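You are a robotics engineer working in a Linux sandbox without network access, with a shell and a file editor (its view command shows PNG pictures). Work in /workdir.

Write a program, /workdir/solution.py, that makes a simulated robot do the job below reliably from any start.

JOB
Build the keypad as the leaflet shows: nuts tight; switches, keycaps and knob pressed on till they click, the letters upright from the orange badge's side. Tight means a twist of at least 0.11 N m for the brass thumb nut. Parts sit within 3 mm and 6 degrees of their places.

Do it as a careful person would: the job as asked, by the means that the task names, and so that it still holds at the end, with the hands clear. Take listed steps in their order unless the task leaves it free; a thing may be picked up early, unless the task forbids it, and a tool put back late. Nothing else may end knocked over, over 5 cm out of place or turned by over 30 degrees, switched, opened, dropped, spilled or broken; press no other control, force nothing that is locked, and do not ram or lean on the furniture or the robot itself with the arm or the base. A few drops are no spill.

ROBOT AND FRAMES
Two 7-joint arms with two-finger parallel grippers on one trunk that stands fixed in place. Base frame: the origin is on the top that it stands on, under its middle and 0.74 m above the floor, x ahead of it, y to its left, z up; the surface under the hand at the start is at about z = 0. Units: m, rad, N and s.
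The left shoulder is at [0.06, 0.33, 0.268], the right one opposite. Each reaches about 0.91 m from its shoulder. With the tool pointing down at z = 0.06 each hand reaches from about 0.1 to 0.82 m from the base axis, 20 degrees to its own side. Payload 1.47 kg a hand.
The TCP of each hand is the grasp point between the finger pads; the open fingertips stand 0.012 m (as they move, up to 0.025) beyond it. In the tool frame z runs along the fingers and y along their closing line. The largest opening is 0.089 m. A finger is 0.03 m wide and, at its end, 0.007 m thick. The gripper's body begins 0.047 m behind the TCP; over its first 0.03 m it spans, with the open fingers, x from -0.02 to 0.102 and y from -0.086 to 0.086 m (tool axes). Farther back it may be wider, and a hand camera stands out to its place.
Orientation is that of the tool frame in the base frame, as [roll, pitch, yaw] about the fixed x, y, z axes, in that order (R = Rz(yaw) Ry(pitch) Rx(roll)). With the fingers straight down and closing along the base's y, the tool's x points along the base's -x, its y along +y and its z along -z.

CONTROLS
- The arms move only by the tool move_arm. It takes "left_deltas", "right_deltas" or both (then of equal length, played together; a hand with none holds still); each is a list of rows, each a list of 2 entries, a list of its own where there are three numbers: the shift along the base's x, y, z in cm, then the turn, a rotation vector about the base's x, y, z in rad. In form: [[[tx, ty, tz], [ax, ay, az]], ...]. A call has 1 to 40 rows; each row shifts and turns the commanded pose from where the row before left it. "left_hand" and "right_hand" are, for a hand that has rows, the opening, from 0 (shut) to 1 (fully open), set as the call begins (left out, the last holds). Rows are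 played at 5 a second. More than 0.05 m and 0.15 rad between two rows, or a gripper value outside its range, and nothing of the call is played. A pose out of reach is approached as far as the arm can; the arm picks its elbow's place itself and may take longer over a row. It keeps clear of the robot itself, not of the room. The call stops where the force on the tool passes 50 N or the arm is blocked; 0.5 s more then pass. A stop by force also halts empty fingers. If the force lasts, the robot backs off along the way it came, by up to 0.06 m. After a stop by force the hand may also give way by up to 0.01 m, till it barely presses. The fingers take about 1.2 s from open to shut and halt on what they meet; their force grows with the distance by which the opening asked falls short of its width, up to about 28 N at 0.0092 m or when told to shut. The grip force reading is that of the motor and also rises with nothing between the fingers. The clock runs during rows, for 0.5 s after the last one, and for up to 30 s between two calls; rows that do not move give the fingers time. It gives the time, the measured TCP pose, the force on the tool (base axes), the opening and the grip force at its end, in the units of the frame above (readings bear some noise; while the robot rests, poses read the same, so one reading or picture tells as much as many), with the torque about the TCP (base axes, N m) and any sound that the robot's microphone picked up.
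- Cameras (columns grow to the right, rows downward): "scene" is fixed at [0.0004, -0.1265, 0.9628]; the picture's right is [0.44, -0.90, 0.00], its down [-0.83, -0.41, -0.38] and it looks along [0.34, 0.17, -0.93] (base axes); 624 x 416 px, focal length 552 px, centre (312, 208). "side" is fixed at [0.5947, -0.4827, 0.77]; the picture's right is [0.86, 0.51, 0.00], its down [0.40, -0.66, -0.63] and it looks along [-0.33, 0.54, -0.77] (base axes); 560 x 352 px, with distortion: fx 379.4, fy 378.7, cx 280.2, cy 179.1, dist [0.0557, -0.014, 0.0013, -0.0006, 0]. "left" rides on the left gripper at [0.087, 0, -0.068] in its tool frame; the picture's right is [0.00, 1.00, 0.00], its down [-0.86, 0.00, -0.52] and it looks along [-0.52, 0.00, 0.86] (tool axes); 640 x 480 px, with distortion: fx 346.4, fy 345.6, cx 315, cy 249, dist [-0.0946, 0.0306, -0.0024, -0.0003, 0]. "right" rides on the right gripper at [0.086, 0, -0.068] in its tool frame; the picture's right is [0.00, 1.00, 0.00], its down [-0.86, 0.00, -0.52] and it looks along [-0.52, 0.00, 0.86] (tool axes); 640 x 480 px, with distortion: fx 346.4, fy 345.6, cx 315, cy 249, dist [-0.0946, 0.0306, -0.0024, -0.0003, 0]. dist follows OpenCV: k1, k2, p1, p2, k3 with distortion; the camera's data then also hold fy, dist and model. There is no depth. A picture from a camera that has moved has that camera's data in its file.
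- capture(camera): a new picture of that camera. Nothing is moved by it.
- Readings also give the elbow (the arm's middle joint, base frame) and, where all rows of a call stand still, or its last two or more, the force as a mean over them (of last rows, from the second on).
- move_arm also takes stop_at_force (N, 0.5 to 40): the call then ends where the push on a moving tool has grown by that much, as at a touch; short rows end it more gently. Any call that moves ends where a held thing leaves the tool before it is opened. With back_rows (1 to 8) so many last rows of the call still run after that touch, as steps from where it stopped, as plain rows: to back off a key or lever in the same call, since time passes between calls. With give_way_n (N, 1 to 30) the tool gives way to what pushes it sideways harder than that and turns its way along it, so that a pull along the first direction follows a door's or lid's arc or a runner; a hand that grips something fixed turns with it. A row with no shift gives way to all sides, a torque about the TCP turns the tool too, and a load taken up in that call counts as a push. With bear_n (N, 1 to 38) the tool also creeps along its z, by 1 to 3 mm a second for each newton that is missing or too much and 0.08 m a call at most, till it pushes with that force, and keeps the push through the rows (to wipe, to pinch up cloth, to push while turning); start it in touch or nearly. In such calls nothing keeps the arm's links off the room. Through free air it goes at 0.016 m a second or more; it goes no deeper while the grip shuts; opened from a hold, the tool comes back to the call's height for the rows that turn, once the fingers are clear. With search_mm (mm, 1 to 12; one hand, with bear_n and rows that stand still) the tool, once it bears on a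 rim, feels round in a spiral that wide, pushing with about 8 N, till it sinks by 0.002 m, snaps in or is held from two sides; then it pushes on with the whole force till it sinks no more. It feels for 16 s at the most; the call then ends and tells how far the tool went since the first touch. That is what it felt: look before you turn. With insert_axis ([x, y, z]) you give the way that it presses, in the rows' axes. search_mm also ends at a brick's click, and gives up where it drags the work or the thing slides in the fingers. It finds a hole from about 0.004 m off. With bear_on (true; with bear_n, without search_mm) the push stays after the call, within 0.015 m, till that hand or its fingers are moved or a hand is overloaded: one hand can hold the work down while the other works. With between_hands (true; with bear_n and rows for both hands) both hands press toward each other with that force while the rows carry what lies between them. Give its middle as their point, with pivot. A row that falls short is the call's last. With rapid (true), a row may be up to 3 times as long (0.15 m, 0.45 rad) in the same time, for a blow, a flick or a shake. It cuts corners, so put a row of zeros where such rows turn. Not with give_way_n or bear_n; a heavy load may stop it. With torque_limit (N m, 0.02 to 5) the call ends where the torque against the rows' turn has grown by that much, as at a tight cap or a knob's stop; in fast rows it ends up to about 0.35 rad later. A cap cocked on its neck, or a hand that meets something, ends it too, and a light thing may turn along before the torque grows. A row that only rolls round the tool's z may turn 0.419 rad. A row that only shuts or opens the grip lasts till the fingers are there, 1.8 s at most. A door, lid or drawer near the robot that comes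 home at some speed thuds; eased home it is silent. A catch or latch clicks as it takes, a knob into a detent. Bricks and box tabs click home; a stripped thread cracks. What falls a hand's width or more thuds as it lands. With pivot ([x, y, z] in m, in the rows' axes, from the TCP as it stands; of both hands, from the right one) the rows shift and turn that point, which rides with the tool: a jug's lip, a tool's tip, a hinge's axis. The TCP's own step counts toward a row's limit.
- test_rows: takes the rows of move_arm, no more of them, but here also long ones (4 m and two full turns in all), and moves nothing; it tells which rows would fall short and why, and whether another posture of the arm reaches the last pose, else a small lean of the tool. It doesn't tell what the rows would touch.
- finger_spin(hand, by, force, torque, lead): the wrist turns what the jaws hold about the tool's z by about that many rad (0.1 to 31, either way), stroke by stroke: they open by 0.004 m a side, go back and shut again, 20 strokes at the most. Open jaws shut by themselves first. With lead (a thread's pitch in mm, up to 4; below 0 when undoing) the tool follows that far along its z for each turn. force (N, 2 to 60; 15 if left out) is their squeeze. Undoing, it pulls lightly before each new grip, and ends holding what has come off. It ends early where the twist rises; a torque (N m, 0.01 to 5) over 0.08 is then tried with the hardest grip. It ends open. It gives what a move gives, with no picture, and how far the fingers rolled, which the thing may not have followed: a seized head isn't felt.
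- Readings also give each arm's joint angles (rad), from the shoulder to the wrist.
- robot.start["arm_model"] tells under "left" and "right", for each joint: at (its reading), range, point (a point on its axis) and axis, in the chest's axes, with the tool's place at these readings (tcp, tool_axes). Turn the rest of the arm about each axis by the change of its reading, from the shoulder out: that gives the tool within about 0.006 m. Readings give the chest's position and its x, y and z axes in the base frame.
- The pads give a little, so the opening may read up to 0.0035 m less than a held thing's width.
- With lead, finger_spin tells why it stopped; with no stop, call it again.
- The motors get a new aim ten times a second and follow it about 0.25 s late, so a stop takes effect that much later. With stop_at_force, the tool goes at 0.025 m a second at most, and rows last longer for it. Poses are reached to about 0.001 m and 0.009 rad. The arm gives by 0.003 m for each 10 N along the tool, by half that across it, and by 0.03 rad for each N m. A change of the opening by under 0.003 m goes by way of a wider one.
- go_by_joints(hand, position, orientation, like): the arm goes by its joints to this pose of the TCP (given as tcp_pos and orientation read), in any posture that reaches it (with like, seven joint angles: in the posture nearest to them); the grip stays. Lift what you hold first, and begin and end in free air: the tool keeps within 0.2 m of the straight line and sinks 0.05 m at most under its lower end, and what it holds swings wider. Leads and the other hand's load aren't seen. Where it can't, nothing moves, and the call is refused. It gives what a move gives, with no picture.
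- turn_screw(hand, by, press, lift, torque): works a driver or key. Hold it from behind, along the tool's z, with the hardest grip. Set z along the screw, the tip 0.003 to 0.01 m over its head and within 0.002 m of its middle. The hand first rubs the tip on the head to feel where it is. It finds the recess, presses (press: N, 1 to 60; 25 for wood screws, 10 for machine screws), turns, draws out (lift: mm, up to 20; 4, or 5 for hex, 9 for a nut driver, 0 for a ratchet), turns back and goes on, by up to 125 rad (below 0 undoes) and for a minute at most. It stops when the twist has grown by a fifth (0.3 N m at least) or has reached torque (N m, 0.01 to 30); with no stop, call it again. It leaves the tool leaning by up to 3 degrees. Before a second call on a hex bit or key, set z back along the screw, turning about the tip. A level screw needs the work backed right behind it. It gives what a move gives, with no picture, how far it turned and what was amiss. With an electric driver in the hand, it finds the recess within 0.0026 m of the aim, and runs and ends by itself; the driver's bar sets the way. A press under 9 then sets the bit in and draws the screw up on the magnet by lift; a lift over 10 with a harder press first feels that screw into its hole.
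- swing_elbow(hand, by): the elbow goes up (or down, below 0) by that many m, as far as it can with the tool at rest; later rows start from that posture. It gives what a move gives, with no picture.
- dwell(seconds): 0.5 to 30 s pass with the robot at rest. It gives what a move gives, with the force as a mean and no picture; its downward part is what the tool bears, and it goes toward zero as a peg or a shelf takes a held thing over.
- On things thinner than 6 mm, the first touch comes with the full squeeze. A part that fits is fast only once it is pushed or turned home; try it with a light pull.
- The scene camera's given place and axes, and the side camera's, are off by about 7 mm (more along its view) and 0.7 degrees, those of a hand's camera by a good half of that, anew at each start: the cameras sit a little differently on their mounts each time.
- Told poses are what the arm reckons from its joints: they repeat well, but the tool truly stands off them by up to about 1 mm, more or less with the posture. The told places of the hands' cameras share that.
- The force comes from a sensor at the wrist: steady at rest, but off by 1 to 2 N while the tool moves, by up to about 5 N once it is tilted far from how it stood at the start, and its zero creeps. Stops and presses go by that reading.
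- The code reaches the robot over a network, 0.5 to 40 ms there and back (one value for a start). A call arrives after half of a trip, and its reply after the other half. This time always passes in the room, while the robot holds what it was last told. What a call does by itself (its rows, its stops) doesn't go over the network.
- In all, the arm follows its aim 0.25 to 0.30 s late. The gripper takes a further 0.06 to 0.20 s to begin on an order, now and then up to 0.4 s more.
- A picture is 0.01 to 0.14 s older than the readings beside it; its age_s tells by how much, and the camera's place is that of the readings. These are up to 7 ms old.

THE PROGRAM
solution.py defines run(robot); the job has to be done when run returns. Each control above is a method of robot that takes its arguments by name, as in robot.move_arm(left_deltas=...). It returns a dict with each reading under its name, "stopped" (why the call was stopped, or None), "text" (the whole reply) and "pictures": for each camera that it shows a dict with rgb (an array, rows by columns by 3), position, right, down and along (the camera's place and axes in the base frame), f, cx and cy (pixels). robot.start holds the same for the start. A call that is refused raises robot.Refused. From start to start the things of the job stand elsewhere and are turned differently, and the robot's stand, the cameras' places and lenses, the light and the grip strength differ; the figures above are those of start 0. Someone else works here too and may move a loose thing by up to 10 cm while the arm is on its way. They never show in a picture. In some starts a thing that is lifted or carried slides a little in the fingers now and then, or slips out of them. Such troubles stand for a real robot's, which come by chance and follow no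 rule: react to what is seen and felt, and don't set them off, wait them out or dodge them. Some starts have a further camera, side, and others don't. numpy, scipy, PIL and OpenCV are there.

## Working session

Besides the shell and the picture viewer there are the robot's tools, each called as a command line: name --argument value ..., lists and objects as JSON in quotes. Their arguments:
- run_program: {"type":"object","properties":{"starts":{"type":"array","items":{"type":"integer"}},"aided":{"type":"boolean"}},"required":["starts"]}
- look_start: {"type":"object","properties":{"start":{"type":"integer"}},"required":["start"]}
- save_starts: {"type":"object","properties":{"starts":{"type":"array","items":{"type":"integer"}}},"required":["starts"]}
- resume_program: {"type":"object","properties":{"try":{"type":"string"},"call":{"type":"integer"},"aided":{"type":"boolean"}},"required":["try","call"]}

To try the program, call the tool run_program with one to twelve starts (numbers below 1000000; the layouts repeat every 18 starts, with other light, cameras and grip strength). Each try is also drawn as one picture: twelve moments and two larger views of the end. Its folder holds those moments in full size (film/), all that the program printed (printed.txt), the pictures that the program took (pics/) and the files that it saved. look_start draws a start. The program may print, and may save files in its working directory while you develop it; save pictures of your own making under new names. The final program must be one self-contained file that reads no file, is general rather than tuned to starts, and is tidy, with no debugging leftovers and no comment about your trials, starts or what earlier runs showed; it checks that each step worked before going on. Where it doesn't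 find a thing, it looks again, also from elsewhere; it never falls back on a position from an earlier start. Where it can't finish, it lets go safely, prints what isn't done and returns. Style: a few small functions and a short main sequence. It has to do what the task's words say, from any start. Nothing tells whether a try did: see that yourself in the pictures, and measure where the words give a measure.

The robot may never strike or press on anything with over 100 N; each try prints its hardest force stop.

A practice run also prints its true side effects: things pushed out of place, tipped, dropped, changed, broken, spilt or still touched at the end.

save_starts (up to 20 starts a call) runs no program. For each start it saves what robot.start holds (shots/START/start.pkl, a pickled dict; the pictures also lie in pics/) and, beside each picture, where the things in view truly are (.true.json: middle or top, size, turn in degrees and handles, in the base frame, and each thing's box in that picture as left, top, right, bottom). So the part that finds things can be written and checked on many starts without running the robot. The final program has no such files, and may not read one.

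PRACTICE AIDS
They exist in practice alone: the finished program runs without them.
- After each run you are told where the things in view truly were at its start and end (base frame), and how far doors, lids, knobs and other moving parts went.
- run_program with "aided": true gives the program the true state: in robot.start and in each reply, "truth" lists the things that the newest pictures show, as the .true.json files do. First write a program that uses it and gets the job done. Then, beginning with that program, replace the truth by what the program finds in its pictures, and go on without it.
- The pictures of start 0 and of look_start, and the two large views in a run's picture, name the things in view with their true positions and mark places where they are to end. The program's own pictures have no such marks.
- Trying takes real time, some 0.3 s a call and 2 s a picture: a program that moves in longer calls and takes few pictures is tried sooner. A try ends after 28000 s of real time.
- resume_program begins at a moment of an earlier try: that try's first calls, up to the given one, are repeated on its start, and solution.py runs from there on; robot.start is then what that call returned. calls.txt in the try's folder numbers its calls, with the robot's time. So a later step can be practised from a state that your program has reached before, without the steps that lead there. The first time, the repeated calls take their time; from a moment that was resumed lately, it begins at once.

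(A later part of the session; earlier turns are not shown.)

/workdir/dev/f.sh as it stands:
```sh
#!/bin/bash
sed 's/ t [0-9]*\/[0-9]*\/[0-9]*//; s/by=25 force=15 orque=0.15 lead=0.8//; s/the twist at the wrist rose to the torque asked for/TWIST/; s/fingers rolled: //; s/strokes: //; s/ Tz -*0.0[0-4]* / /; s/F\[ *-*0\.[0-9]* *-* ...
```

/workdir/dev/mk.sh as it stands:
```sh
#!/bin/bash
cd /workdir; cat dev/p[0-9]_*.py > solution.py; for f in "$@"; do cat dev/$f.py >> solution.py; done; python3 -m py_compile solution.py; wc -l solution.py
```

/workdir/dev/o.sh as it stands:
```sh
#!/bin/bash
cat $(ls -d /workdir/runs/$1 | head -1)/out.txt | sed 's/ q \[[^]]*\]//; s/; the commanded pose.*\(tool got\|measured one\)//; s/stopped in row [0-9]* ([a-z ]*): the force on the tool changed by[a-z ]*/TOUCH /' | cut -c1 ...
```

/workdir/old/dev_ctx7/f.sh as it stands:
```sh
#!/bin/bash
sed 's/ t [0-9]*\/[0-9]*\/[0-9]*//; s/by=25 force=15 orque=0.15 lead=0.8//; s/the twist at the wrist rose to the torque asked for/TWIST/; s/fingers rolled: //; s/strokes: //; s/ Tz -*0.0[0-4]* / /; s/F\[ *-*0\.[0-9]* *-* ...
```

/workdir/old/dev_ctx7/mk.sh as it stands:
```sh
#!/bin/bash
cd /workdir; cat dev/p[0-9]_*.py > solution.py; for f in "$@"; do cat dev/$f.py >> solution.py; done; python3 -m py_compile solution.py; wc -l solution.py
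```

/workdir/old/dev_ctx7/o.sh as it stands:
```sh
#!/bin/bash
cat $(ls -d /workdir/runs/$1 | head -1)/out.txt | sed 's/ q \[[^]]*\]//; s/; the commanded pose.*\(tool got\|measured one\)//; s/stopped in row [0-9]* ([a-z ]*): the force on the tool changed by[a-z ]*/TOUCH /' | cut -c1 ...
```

```bash
cd /workdir; cat dev/p5_arm.py dev/p6_grasp.py dev/p3_room.py
```

```text
# ------------------------------------------------------------------ arms

class Arm:
    """The kinematics of one arm, for a whole stack of postures at once."""

    def __init__(self, start, side):
        model, chest = start['arm_model'][side], np.array(start['chest position'])
        self.at, self.range = np.array(model['at']), np.array(model['range'])
        self.points, self.axes = model['point'] + chest, unit(np.array(model['axis']))
        self.tool = with_axes(model['tcp'] + chest, model['tool_axes'])

    def place(self, q):
        """The tool's pose, a point on each joint's axis and that axis."""
        T, points, axes = np.tile(np.eye(4), (len(q), 1, 1)), [], []
        for point, axis, angle in zip(self.points, self.axes, (q - self.at).T):
            points.append(apply(T, point))
            axes.append(T[:, :3, :3] @ axis)
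            T = T @ pose(point) @ about(axis, angle) @ pose(-point)
        return T @ self.tool, np.stack(points, 1), np.stack(axes, 1)

    def solve(self, T, swivel=0.0):
        """Postures with the elbow up for these tool poses, and how far each is from a joint's limit."""
        out = T[:, :3, 3] - 0.2 * T[:, :3, 2] - self.points[0]
        q = np.tile([0, 0, swivel, 2.0, 0, 1.14, 0], (len(T), 1))
        q[:, 0] = self.axes[0, 2] * np.arctan2(out[:, 1], out[:, 0])
        now, _, axes = self.place(q)
        q[:, 6] = np.arctan2((np.cross(now[:, :3, 0], T[:, :3, 0]) * axes[:, 6]).sum(1), (now * T)[:, :3, 0].sum(1))
        for _ in range(14):
            now, points, axes = self.place(q)
            error = np.c_[T[:, :3, 3] - now[:, :3, 3], 0.3 * turn_between(now, T)]
            J = np.concatenate([np.cross(axes, now[:, None, :3, 3] - points), 0.3 * axes], 2)
            J[:, 2] = 0
            step = (J @ np.linalg.solve(J.swapaxes(1, 2) @ J + 1e-4 * np.eye(6), error[..., None]))[..., 0]
            q = q + step / np.maximum(1, np.abs(step).max(1, keepdims=True) / 0.5)
        q[:, [0, 4, 6]] = (q[:, [0, 4, 6]] + np.pi) % (2 * np.pi) - np.pi
        spare = np.minimum(q - self.range[:, 0], self.range[:, 1] - q).min(1)
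        return q, np.where(norm(error, axis=1) < MM, spare, -1)

    def balls(self, q):
        """Balls over the elbow, the forearm and the wrist."""
        points = self.place(q)[1]
        forearm = points[:, 3:4] + np.linspace(0, 1, 5)[:, None] * (points[:, 5:6] - points[:, 3:4])
        return balls(forearm, [0.105, 0.08, 0.065, 0.06, 0.06])


# Where the camera is meant to sit on the hand, the joints' margin, the least height for travel, the fingers' play.
MOUNT = with_axes([86.6 * MM, 0, -67.7 * MM], [[0, 1, 0], [-0.856, 0, -0.517], [-0.517, 0, 0.856]])
SPARE, HEADROOM, PLAY = 0.025, 32 * MM, 7 * MM


def hand_pose(at, yaw=0.0, lean=0.0):
    """Fingers down; at yaw 0 the camera is on the robot's side, and a lean above 0 raises it."""
    return pose(at) @ about(Z, yaw) @ DOWN @ about(Y, lean)


def backed(T, length=20 * MM):
    return T @ along(Z, -length)


def hover(T):
    """Where the hand waits before it closes in on a pose."""
    return along(Z, 22 * MM) @ backed(T, 28 * MM)


class Hand:
    """One arm with its gripper and camera. Its load sits at the pose 'hold' in the tool frame."""

    def __init__(self, robot, side, room):
        self.robot, self.side, self.room, self.arm = robot, side, room, Arm(robot.start, side)
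        self.sign = 1 if side == 'left' else -1
        self.rests = hand_pose([0.27, 0.4 * self.sign, 0.46], turns(8))
        self.reply, self.mount, self.other, self.parked = robot.start, MOUNT, None, True
        self.aim, self.load, self.hold, self.clicked = self.tool, None, None, False

    def read(self, name):
        return np.array(self.reply[f'{self.side}_{name}'])

    @property
    def tool(self):
        return pose(self.read('tcp_pos'), Rotation.from_euler('xyz', self.read('orientation')).as_rotvec())

    @property
    def width(self):
        return float(self.read('width'))

    @property
    def stopped(self):
        return self.reply['stopped'] or ''

    def call(self, control, goal=None, **arguments):
        """Works one of the robot's controls, and heeds what is heard and whether the load is lost.
        Tells whether the hand got to its goal."""
        self.reply = control(**arguments)
        arrived = goal is not None and not self.stopped and 'out of reach' not in self.reply['text']
        self.aim = goal if arrived else self.tool
        for sound in re.findall('snap|click|pop', ' '.join(re.findall('heard.*', self.reply['text']))):
            self.clicked = sound != 'pop'
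        if self.load and ('left the tool' in self.stopped or self.width < GRIPS[self.load.kind][-1][0] * MM - 6 * MM):
            lost, self.load, self.room.surveyed = self.load, None, False
            if lost.kind in LONG:
                lost.pose = self.tool @ self.hold
                self.room.things.append(lost)
            raise Trouble(f'the {lost.kind} has slipped out of the fingers')
        return arrived

    def picture(self):
        return self.robot.capture(camera=self.side)['pictures'][self.side]

    def look(self):
        return View(self.picture(), self.tool, self.mount, self.width)

    def line(self, *stops, step=25 * MM, opening=None, **options):
        """Moves straight from pose to pose. Tells whether it got to the last."""
        rows = []
        for start, stop in zip((self.aim, *stops), stops):
            shift, turn = stop[:3, 3] - start[:3, 3], turn_between(start, stop)
            count = int(np.clip(np.ceil(max(norm(shift) / step, norm(turn) / 0.14)), 1, 40 // len(stops)))
            rows += [[(100 * shift / count).tolist(), (turn / count).tolist()]] * count
        if opening is not None:
            options[self.side + '_hand'] = float(np.clip(opening / OPEN, 0, 1))
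        return self.call(self.robot.move_arm, None if 'search_mm' in options else stops[-1], **{self.side + '_deltas': rows}, **options)

    def grip(self, opening):
        self.line(self.aim, opening=opening)

    def advance(self, length, force, step=1 * MM):
        """Moves along the fingers, or back, till that force is met. Tells whether it went all the way."""
        return self.line(self.aim @ along(Z, length), step=step, stop_at_force=force)

    def withdraw(self):
        """Draws back. A load that turns out to be stuck is left where it was."""
        start = self.aim
        self.line(backed(start), hover(start), step=10 * MM, stop_at_force=18 if self.load and self.load.kind == 'base' else 7)
        if self.load and self.stopped:
            self.line(start, step=3 * MM, stop_at_force=15)
            self.release()
            raise Trouble('the part is stuck')

    def settle(self, T, span):
        """Comes down to the pose, over again till the play of the joints is made up for across that span."""
        aim = T
        for _ in range(3):
            self.line(backed(aim, 8 * MM), aim, step=5 * MM)
            miss, turn = T[:3, 3] - self.tool[:3, 3], turn_between(self.tool, T)
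            if norm(miss[:2]) + span * abs(turn[2]) < 0.35 * MM:
                break
            aim = pose(aim[:3, 3] + 0.7 * miss, 0.7 * turn) @ pose(-aim[:3, 3]) @ aim

    def release(self):
        """Lets go of the load and draws back."""
        self.grip(min(self.width + PLAY, OPEN))
        self.load.pose = self.tool @ self.hold
        self.room.things.append(self.load)
        self.load = None
        self.withdraw()

    @cached_property
    def barred(self):
        """Stretches along the columns and the parked other arm, and how far the robot keeps this hand from each."""
        tool, joints, _ = self.other.arm.place(self.other.arm.solve(self.other.rests[:1])[0])
        shoulder, elbow, wrist = joints[0, [0, 3, 5]]
        return [*((top * [1, 1, 0.175], top, 78 * MM) for top in (self.arm.points[0], shoulder)),
                (shoulder, elbow, 143 * MM), (elbow, wrist, 110 * MM), (wrist, tool[0, :3, 3], 110 * MM)]

    def keeps_off(self, T, own):
        """For each pose, whether these balls of the hand stay as far from the robot itself as the robot insists."""
        points = apply(T, own[..., :3])
        return np.all([from_line(points, a, b) > reach + 0.7 * own[..., 3] for a, b, reach in self.barred], (0, -1))

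    def strain(self, T):
        """A cost for reaching far, where the arm is less exact."""
        return 3 * np.maximum(norm((T[:, :3, 3] - self.arm.points[0])[:, :2], axis=1) - 0.45, 0)

    def arm_room(self, q):
        return self.room.clearance(self.arm.balls(q), self.room.all('columns'))

    def margins(self, q):
        """For each posture, the room to spare in travel: about the hand with its load, about the arm, and underneath."""
        own = hand_balls(round(self.width, 3))
        if self.load:
            own = np.vstack([own, balls(apply(self.hold, self.load.shape.skin), 0)])
        points = apply(self.arm.place(q)[0], own[:, :3])
        hand = self.room.clearance(balls(points, np.maximum(own[:, 3], 10 * MM)))
        return np.c_[hand, self.arm_room(q), points[..., 2].min(-1) - HEADROOM]

    def way_to(self, goal):
        """The postures on the shortest way to the goal that keeps clear of the room and, if it can, of the robot."""
        start, own = self.read('joint angles'), hand_balls(round(self.width, 3))
        least = np.minimum(self.margins(start[None]) - MM, 0)
        home = self.arm.solve(hand_pose([[0.3, 0.17 * self.sign, 0.2]], np.pi))[0][0]
        middle = (start + goal) / 2
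        detours = [[np.r_[(middle + share * (home - middle))[:6], roll]]
                   for share in (0.3, 1) for roll in (middle[6], start[6], goal[6])]
        for wary, way in product((True, False), [[], *detours, [np.r_[home[:6], start[6]], np.r_[home[:6], goal[6]]]]):
            q = np.vstack([np.linspace(a, b, int(np.abs(b - a).max() / 0.05) + 3) for a, b in zip([start, *way], [*way, goal])])
            q = q[np.minimum(np.abs(q - start).max(1), np.abs(q - goal).max(1)) > 0.05]
            if not len(q) or ((self.margins(q) > least).all() and (not wary or self.keeps_off(self.arm.place(q)[0], own).all())):
                return [*way, goal]
        return []

    def travel(self, T):
        """Goes through free air to the pose. Tells whether a way was found."""
        if not self.other.parked:
            self.other.park()
        way = self.way_to(self.arm.solve(T[None])[0][0])
        for posture in way:
            stop = T if posture is way[-1] else self.arm.place(posture[None])[0][0]
            try:
                self.parked = False
                self.call(self.robot.go_by_joints, stop, hand=self.side, position=stop[:3, 3].tolist(), like=posture.tolist(),
                          orientation=Rotation.from_matrix(stop[:3, :3]).as_euler('xyz').tolist())
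            except self.robot.Refused:
                return False
            if self.stopped:
                raise Trouble(f'the {self.side} arm was stopped: {self.stopped}')
        return bool(way)

    def choices(self, poses, costs):
        """A few of the cheapest poses at which the hand can stand, as (cost, index)."""
        q, spare = self.arm.solve(poses)
        costs = costs + self.strain(poses) + 0.1 * norm(q - self.read('joint angles'), axis=1)
        good = np.argsort(costs)
        good = good[((spare > SPARE) & self.keeps_off(poses, hand_balls(round(self.width, 3))))[good]]
        return [(costs[i], i) for i in good[(self.margins(q[good]) > 0).all(1)][:10]] if len(good) else []

    def go(self, poses, costs=0.0):
        """Travels to the best of the poses that can be reached."""
        if not any(self.travel(poses[i]) for _, i in self.choices(poses, costs)):
            raise Trouble(f'the {self.side} arm finds no way to where it is needed')

    def park(self):
        self.go(self.rests)
        self.parked = True

    def crowding(self, poses, shut, loose, part=None):
        """A cost for closing in on each pose and drawing back, with the fingers at both of these openings:
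        low where there is room, endless where there is none."""
        q, spare = self.arm.solve(np.vstack([poses, hover(poses)]))
        reached = np.minimum(spare - SPARE, self.arm_room(q)).reshape(2, -1).min(0) > 0
        costs = np.where(reached, self.strain(poses), np.inf)
        for widths, ignore in ((loose, []), (shut, [part])):
            good = np.flatnonzero(costs < np.inf)
            if len(good):
                own = np.array([hand_balls(width) for width in np.broadcast_to(widths, costs.shape)[good].round(3)])[:, None]
                path = np.concatenate([backed(poses[good, None], np.array([0, 4, 10, 20]) * MM), hover(poses[good, None])], 1)
                gaps = self.room.clearance(balls(apply(path, own[..., :3]), own[..., 3]), ignore, within=5 * MM) / MM
                gap = gaps[:, 1:].min(1)
                free = (gaps[:, 0] > -0.8) & (gap > 0.8) & (widths is shut or self.keeps_off(path, own).all(1))
                costs[good] += np.where(free, np.maximum(3 - gap, 0) / 3, np.inf)
        return costs

    def options(self, poses, shut, loose, costs, part=None):
        """A few of the cheapest poses on which the hand can close in, as (cost, index)."""
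        shut, loose, costs = np.broadcast_arrays(shut, loose, costs + 0.1 * norm(turn_between(self.aim, poses), axis=1))
        order, found = np.argsort(costs)[:np.isfinite(costs).sum()][:4000], []
        for batch in np.split(order, range(100, len(order), 100)):
            if len(batch) and not (len(found) > 5 and costs[batch[0]] > min(found)[0] - 0.2):
                total = costs[batch] + self.crowding(poses[batch], shut[batch], loose[batch], part)
                found += [option for option in zip(total, batch) if option[0] < np.inf]
        return sorted(found)[:8]

    def approach(self, poses, costs):
        """Carries the load to just short of the best of the poses, and gives its index."""
        for _, i in self.options(poses, self.width, self.width + PLAY, costs):
            if self.travel(hover(poses[i])):
                return i
        raise Trouble(f'the {self.side} hand finds no room where it is needed')

    def calibrate(self):
        """Learns from pictures of its own fingers where the camera sits."""
        shots = []
        for opening in (22 * MM, 50 * MM, OPEN):
            self.grip(opening)
            shots.append((self.picture(), self.width))
        mount, share = fit_mount(shots, MOUNT)
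        if share < 0.2:
            raise Trouble(f'the {self.side} camera does not show the fingers well')
        self.mount = mount


# ------------------------------------------------------------------ choosing grasps

# The grasps from which a part can go straight to its seat, the best first: the width between the pads, the place
# along the part, and how far above its underside the fingertips end. And how many ways round it fits.
SPREAD = (0, -12, 12, -25, 25)
GRIPS = {
    'base': [(51.4, x, 2) for x in SPREAD],
    'foam': [(42, x, tips) for tips in (-1.5, 0.3) for x in SPREAD],
    'circuit': [(42, x, -2) for x in SPREAD] + [(12, SHAFT[0] + x, 2.2) for x in (0, -6, 6)],
    'plate': [(42, x, 0.5) for x in SPREAD],
    'nut': [(17.7, 0, 3.5)],
    'switch': [(14.5, x, 5.4) for x in (0, -3.5, 3.5)],
    **{colour: [(18.2, x, 2) for x in (0, -4, 4)] for colour in CAPS},
    'knob': [(20, 0, 5)],
}
SYMMETRY = {'nut': 12, 'switch': 4, 'knob': 12}
LEANS = np.arange(-35, 56, 5) * DEG


def spins(kind):
    return about(Z, turns(SYMMETRY.get(kind, 1)))


def upright_holds(kind):
    """The kind's listed grasps as poses of the part in the tool frame, with widths and costs."""
    width, x, tips = np.repeat(GRIPS[kind], 2, axis=0).T * MM
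    tools = pose(np.c_[x, 0 * x, tips + tip_reach(width)]) @ DOWN @ about(Z, np.arange(len(x)) * np.pi)
    return inv(tools), width, np.arange(len(x)) // 2 * 0.1


def leaning_holds(kind):
    """The listed grasps, also with the hand leaning on a corner of its fingertips."""
    holds, widths, costs = upright_holds(kind)
    lean = np.array([0, -15, 15, -25, 25, 35])[:, None] * DEG
    tips = along(Z, tip_reach(widths) - 3 * MM)
    holds = along(X, -13.3 * MM * np.sign(lean)) @ tips @ about(Y, -lean) @ inv(tips) @ holds
    return holds.reshape(-1, 4, 4), np.tile(widths, len(lean)), (costs + 3 * np.abs(lean)).ravel()


def release_height(hold, width):
    """How far above its seat a part is let go, so that the fingertips stay above what it is laid on."""
    return np.maximum(tip_reach(width) - hold[..., 2, 3] + 0.5 * MM, 0)


def seating_grasps(hands, part, seat):
    """Tool poses that take the part so that it can go to the seat, with holds, widths, openings and each hand's costs."""
    holds, widths, costs = upright_holds(part.kind)
    ways = spins(part.kind)[:, None] @ inv(holds)
    holds, widths = np.tile(holds, (len(ways), 1, 1)), np.tile(widths, len(ways))
    at_seat = along(Z, release_height(holds, widths)) @ seat @ ways.reshape(-1, 4, 4)
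    costs = [np.tile(costs + hand.crowding(at_seat, widths, widths + PLAY).reshape(len(ways), -1).min(0), len(ways)) for hand in hands]
    return part.pose @ ways.reshape(-1, 4, 4), holds, widths, widths + PLAY, costs


def landings(shape, holds, width):
    """For each hold and each lean of the hand: the cost of setting the part down so, and the TCP's height then."""
    ups = hand_pose([0, 0, 0], 0, LEANS)[:, 2, :3]
    corners = apply(holds, shape.hull.corners)
    part = np.stack([(corners @ up).min(-1) for up in ups], -1)
    fingers = (np.array([(x, 0, tip_reach(width) - 3 * MM) for x in (-13.3 * MM, 13.3 * MM)]) @ ups.T).min(0) - 4 * MM
    heights = -np.minimum(part, fingers)
    tilts = np.arccos(np.clip(holds[..., :3, 2] @ ups.T, -1, 1))
    return tilts / (25 * DEG) + ((part + heights) / (5 * MM)) ** 2 + 0.3 * np.abs(LEANS), heights


def shifting_grasps(hands, part, wide):
    """Tool poses that take the part, however it lies, so that it can be set down as upright as may be.
    Wide open fingers need more room, but may go nearer to the robot's columns."""
    if part.kind in LONG:
        holds, widths, costs = leaning_holds(part.kind)
        return part.pose @ inv(holds), holds, widths, np.maximum(widths + PLAY, wide * OPEN), [costs] * len(hands)
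    shape, width, sides = part.shape, GRIPS[part.kind][0][0] * MM, SYMMETRY.get(part.kind, 4)
    skews = np.array([0, -15, 15, -30, 30] if sides == 4 else [0]) * DEG
    side, skew, lean, shift, depth = grid(turns(sides), skews, LEANS[::2], np.array([0, -5, 5, -10, 10, -14, 14]) * MM,
                                          np.arange(-5, 6, 2.5) * MM).T
    lying = part.pose @ pose(shape.middle) @ about(Z, side)
    across = lying[:, :3, 1]
    tools = hand_pose(part.centre, np.arctan2(-across[:, 0], across[:, 1]) + skew, lean)
    swing = np.cross(across, tools[:, :3, 1])  # how the part turns as the fingers shut on it
    tools = tools @ pose(np.c_[shift, 0 * shift, depth - tip_reach(width)])
    holds = inv(tools) @ pose(part.centre, swing) @ pose(-part.centre) @ lying @ pose(-shape.middle)
    cheek = np.vstack(list(shape.speckles(600).values()))[:, :3]
    cheek = apply(holds, cheek[cheek[:, 1] > shape.half[1] - 0.7 * MM])
    covered = np.mean((np.abs(cheek[..., 0]) < 14 * MM) & (cheek[..., 2] < tip_reach(width) - 1 * MM), 1)
    tips = apply(tools, np.array([(x, 0, tip_reach(width) - 3 * MM) for x in (-13.3 * MM, 13.3 * MM)]))[..., 2].min(1) - 3 * MM
    good = (covered > 0.06) & (norm(swing, axis=1) < 0.6) & (tips > apply(part.pose, shape.hull.corners)[:, 2].min())
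    tools, holds, swing = tools[good], holds[good], norm(swing[good], axis=1)
    costs = 0.3 / covered[good] + 3 * swing + 0.3 * np.abs(lean[good]) + landings(shape, holds, width)[0].min(1)
    return tools, holds, np.full(len(tools), width), np.maximum(width * (1 + 0.7 * swing) + PLAY, wide * OPEN), [costs] * len(hands)


def resting_places(hand):
    """Tool poses that set the load down on flat and empty ground, with their costs."""
    shape, room = hand.load.shape, hand.room
    costs, heights = landings(shape, hand.hold, hand.width)
    spots = grid(np.arange(0.17, 0.44, 0.01), np.arange(-0.33, 0.335, 0.01), [0])
    spots[:, 2] = room.ground(spots)
    leans = np.argsort(costs)[:3 if hand.load.kind in SMALL else 1]
    tools = hand_pose(np.outer(heights[leans], Z), turns(12)[:, None], LEANS[leans])
    tools[..., :2, 3] = -apply(tools @ hand.hold, shape.middle)[..., :2]
    spine = apply(tools @ hand.hold, shape.middle + np.outer(np.linspace(-1, 1, 7), X) * (shape.half[0] - 0.6 * shape.half[1]))
    spine = spots[:, None, None, None] + spine
    spare = room.leeway(spine).min(-1) - shape.half[1]
    costs = costs[leans] + np.maximum(35 * MM - spare, 0) / (15 * MM) + 5 * norm(spine[..., :2] - [0.3, 0], axis=-1).max(-1)
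    good = np.nonzero((spare > 6 * MM) & (spine[..., 0].min(-1) > 0.16))
    return pose(spots[good[0]]) @ tools[good[1:]], costs[good]


# ------------------------------------------------------------------ the room

CELL = 2 * MM
TABLE = grid(np.arange(0, 0.62, CELL), np.arange(-0.6, 0.599, CELL), [0]).reshape(-1, 600, 3)


class Room:
    """All that the arms have to keep clear of. The parts that are fitted count as the base's own shape."""

    def __init__(self):
        self.things, self.fitted, self.mistakes = [Thing('stand', pose()), Thing('columns', pose())], [], []
        self.surveyed = False

    def all(self, *kinds):
        return [thing for thing in self.things if thing.kind in kinds]

    def but(self, *things):
        return [thing for thing in self.things if thing not in things]

    @property
    def keypad(self):
        if not self.all('base'):
            raise Trouble('the base is not to be seen')
        return self.all('base')[0]

    def ground(self, points):
        """The height of the table or the board under the points."""
        return sum(8 * MM * (np.abs(apply(inv(board.pose), points))[..., :2] < board.shape.half[:2]).all(-1)
                   for board in self.all('board'))

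    def clearance(self, spheres, ignore=(), within=12 * MM):
        """The least gap between each stack of balls and the room, as far as it is under the reach given."""
        points, radii = spheres[..., :3], spheres[..., 3]
        gap = np.minimum.reduce([points[..., 2], 0.6 - np.abs(points[..., 1]), 0.64 - points[..., 0], radii + within]) - radii
        for thing in self.but(*ignore):
            reach = np.abs(thing.pose[:3, :3]) @ thing.shape.half + within
            near = np.logical_and.reduce([np.abs(points[..., k] - thing.centre[k]) < reach[k] + radii for k in range(3)])
            if near.any():
                local, r = apply(inv(thing.pose), points[near]), radii[near]
                gap[near] = np.minimum.reduce([gap[near]] + [s.distance(local, r + within) - r for s in thing.shape.bodies])
        return gap.min(-1, initial=within)

    def hidden(self, eyes, point):
        """From which of the eyes something tall stands before the point."""
        rays = point + np.linspace(0.25, 1, 12)[:, None] * (eyes - point)[:, None]
        return self.clearance(balls(rays, 9 * MM)) < 0

    def leeway(self, points):
        """How far the flat and empty ground reaches around each point."""
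        free = np.uint8(cv2.Laplacian(self.ground(TABLE), -1) == 0)
        for thing in self.things:
            for solid in thing.shape.bodies[thing.kind == 'board':]:
                cells = (apply(thing.pose, solid.corners) - TABLE[0, 0])[:, [1, 0]] / CELL
                cv2.fillConvexPoly(free, cv2.convexHull(cells.round().astype(np.int32)), 0)
        return sample(cv2.distanceTransform(free, cv2.DIST_L2, 5), (points - TABLE[0, 0])[..., [1, 0]] / CELL) * CELL
```

```bash
cd /workdir; dev/o.sh 027_start59 | dev/f.sh 150 | grep -v '^ *#[0-9]* go' | head -80; dev/mk.sh spy
```

```text
 #4 mo l [299.8 89.9 270. ] y0 l0 _hand=0.247 w 21.7 
 #6 mo l [299.8 89.9 270. ] y0 l0 _hand=0.562 w 50.5 
 #8 mo l [299.8 90. 270. ] y0 l0 _hand=1.0 w 88.5 
 #19 mo r [300.4 -90.1 269.7] y0 l0 _hand=0.247 w 21.7 
 #21 mo r [300.5 -90.1 269.7] y0 l0 _hand=0.562 w 50.5 
 #23 mo r [300.5 -90.1 269.6] y0 l0 _hand=1.0 w 88.5 
 SURVEY base(101,-155) foam(362,-30) circuit(292,-337) plate(284,138) red(148,-450) white(270,-140) yellow(282,-371) green(244,-91) knob(343,-159) swi
== STEP red [ 148. -450. 7.] call 31
 inspect red pic 9 share 0.94 col 0.88 [ 149.2 -450.8 -1.9] yaw 23.8 tilt 0.0 ERR [ 0.2 0.2 -1.9] dy 0.8 tt 0
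 SHIFT red [ 149.2 -450.8 -1.9] yaw 23.8 tilt 0.0
 GRASP red right hold [ 6.5 0. 27.7] w 18
 follow red pic 10 share 0.98 moved [-0.1 0.7 0. ] [ 0. 0. -0.9] ERR [-0.2 0.8 -1.9] dy -0.1 tt 0
 #38 mo r [ 150.9 -455.4 45.7] y-247 l-15 _hand=0.283 w 25.1 
 #39 mo r [ 149.5 -451.5 27.9] y-247 l-15 force=4 F[0.2 0.2 1.1] w 25.1 TOUCH 
 follow red pic 11 share 0.79 moved [-0.3 0.9 0. ] [-0. 0. 0.7] ERR [-0.9 1.5 -1.9] dy 0.6 tt 0
 #41 mo r [ 149.4 -450.7 28.1] y-247 l-15 _hand=0.07 w 17.9 
 #42 mo r [ 151.6 -457.8 77.3] y-247 l-15 force=7 w 17.9 
 #44 mo r [293.5 33.1 57.2] y-240 l-15 w 17.9 
 #45 mo r [290.8 38.4 36. ] y-240 l-15 force=3 w 17.9 
 #46 mo r [290.6 38.2 36. ] y-240 l-15 _hand=0.28 w 24.3 
 #47 mo r [293.7 31.6 84.7] y-240 l-15 force=7 w 24.3 
 #48 mo r [294. 31.6 84.8] y-240 l-15 _hand=1.0 w 88.9 
 inspect red pic 13 share 0.95 col 0.95 [290.5 38.9 6.9] yaw 30.4 tilt 0.0 ERR [ 0.5 -1.1 -1.2] dy 0.4 tt 0
== STEP base [ 101. -155. 19.] call 52
 inspect base pic 15 share 0.75 col 1.55 [ 100.6 -155.7 3.6] yaw 112.9 tilt 3.4 ERR [-0.2 -0.5 -1.1] dy -0.1 tt 4
 SHIFT base [ 100.6 -155.7 3.6] yaw 112.9 tilt 3.4
 GRASP base left hold [-12. -0. 23.7] w 51
 follow base pic 16 share 0.59 moved [ 0.3 -0.6 0.3] [-0. 0. -0.2] ERR [ 0.2 -0. -0.8] dy -0.3 tt 4
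 #60 mo l [ 94. -143.8 47.6] y-67 l-2 _hand=0.657 w 58.5 
 #61 mo l [ 95.2 -143.1 27.6] y-67 l-2 force=4 w 58.5 
 follow base pic 17 share 0.56 moved [0.4 0.3 0.4] [0. 0.1 0.4] ERR [-0.2 0.3 -0.4] dy 0.1 tt 4
 #63 mo l [ 94.4 -143.2 28. ] y-67 l-2 _hand=0.443 F[-1.6 -0.9 0.3] Tz 0.07 w 52.1 
 #64 mo l [ 93.2 -142.8 77.8] y-67 l-2 force=18 F[ 0. 0.2 -7.9] w 52.1 
Trying again: the left hand finds no room where it is needed.
Trying again: the left hand finds no room where it is needed.
 #67 mo l [ 189.7 -117.1 51.5] y-90 l0 F[-0.1 -0.1 -7.8] w 52.1 
 #68 mo l [ 190.5 -117.4 32.3] y-90 l0 force=3 F[-0.3 -0.8 -7.8] w 52.1 TOUCH 
 #69 mo l [ 190.3 -117.8 33. ] y-90 l-0 _hand=0.665 w 58.9 
 #70 mo l [ 190.3 -118.1 82.4] y-90 l-0 force=7 w 58.9 
 #71 mo l [ 190.2 -117.9 82.4] y-90 l-0 _hand=1.0 w 88.9 
 inspect base pic 19 share 0.69 col 1.73 [ 190.5 -130.3 7.7] yaw 89.6 tilt 0.4 ERR [-0.5 -0.4 -1.1] dy -0.4 tt 0
 SHIFT base [ 190.5 -130.3 7.7] yaw 89.6 tilt 0.4
 GRASP base left hold [-0. -0. 23.7] w 51
 follow base pic 20 share 0.55 moved [-0.5 0. 0.1] [0. 0.1 0.2] ERR [-0.5 -0.9 -1. ] dy -0.2 tt 0
 #78 mo l [ 190.4 -131.3 51.5] y-90 l0 _hand=0.657 w 58.9 
 #79 mo l [ 190.6 -131.2 31.3] y-90 l0 force=4 w 58.9 
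 follow base pic 21 share 0.56 moved [1.1 0.2 0.1] [ 0. 0.2 -0.1] ERR [-0.8 0.3 -0.9] dy -0.4 tt 0
 #81 mo l [ 190.3 -131.3 31.5] y-90 l0 _hand=0.443 F[-1.2 0.2 0.8] w 52.1 
 #82 mo l [ 190.4 -130.7 81.6] y-90 l0 force=18 F[-0.1 -0.1 -8.3] w 52.1 
 #85 mo l [428.8 240. 43.3] y-180 l0 F[-0.1 -0.3 -7.6] w 52.1 
 #86 mo l [427.9 240.1 23.9] y-180 l-0 force=3 F[-0.2 -0.2 -7.9] w 52.1 TOUCH 
 #87 mo l [428.6 240.4 24. ] y-180 l-0 _hand=0.665 w 58.9 
 #88 mo l [429.2 239.7 74.9] y-180 l0 force=7 w 58.9 
 #89 mo l [428.5 239.9 74.6] y-180 l0 _hand=1.0 w 88.9 
 inspect base pic 23 share 0.60 col 1.58 [429.8 240.2 -0.4] yaw -0.1 tilt 0.3 ERR [ 0.9 0.2 -1.1] dy -0.1 tt 0
== STEP nut [ 90. -24. 8.] call 94
 inspect nut pic 25 share 0.75 col 0.83 [ 87.7 -23.9 -1.2] yaw 9.0 tilt 0.0 ERR [-0.3 0.1 -1.9] dy 0.0 tt 0
 SHIFT nut [ 87.7 -23.9 -1.2] yaw 9.0 tilt 0.0
 GRASP nut left hold [12.2 0. 26.7] w 18
 follow nut pic 26 share 0.90 moved [-0.4 0.6 -0. ] [-0. -0. 0.2] ERR [-0.8 0.7 -1.9] dy 0.0 tt 0
 #103 mo l [ 95.2 -26.6 45.8] y-201 l-25 _hand=0.278 w 24.7 
 #104 mo l [ 87.9 -23.4 29.1] y-201 l-25 force=4 F[-0.3 0.6 1.2] w 24.7 TOUCH 
 follow nut pic 27 share 0.68 moved [-1.2 0.7 0.1] [ 0. 0. -0.2] ERR [-2.1 1.2 -1.8] dy 0.0 tt 0
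 #106 mo l [ 88. -23.4 29.3] y-201 l-25 _hand=0.064 w 17.5 
 #107 mo l [ 99.4 -26.9 76.3] y-201 l-25 force=7 w 17.5 
 #109 mo l [239. 54.5 56.5] y-210 l-25 w 17.5 
 #110 mo l [230.8 59.3 37.1] y-210 l-25 force=3 w 17.5 TOUCH 
 #111 mo l [230.8 59.3 37. ] y-210 l-25 _hand=0.276 w 24.7 
 #112 mo l [241.5 53.5 84.5] y-210 l-25 force=7 w 24.7 
 #113 mo l [241.6 53.4 84.5] y-210 l-25 _hand=1.0 Tz -0.05 w 88.9 
 inspect nut pic 29 share 0.61 col 0.98 [231. 59.8 7.3] yaw 47.4 tilt 0.0 ERR [-0. 0.8 -1.4] dy 0.0 tt 0
END calls 119 t 237 cpu 17 MB 234
1524 solution.py
```

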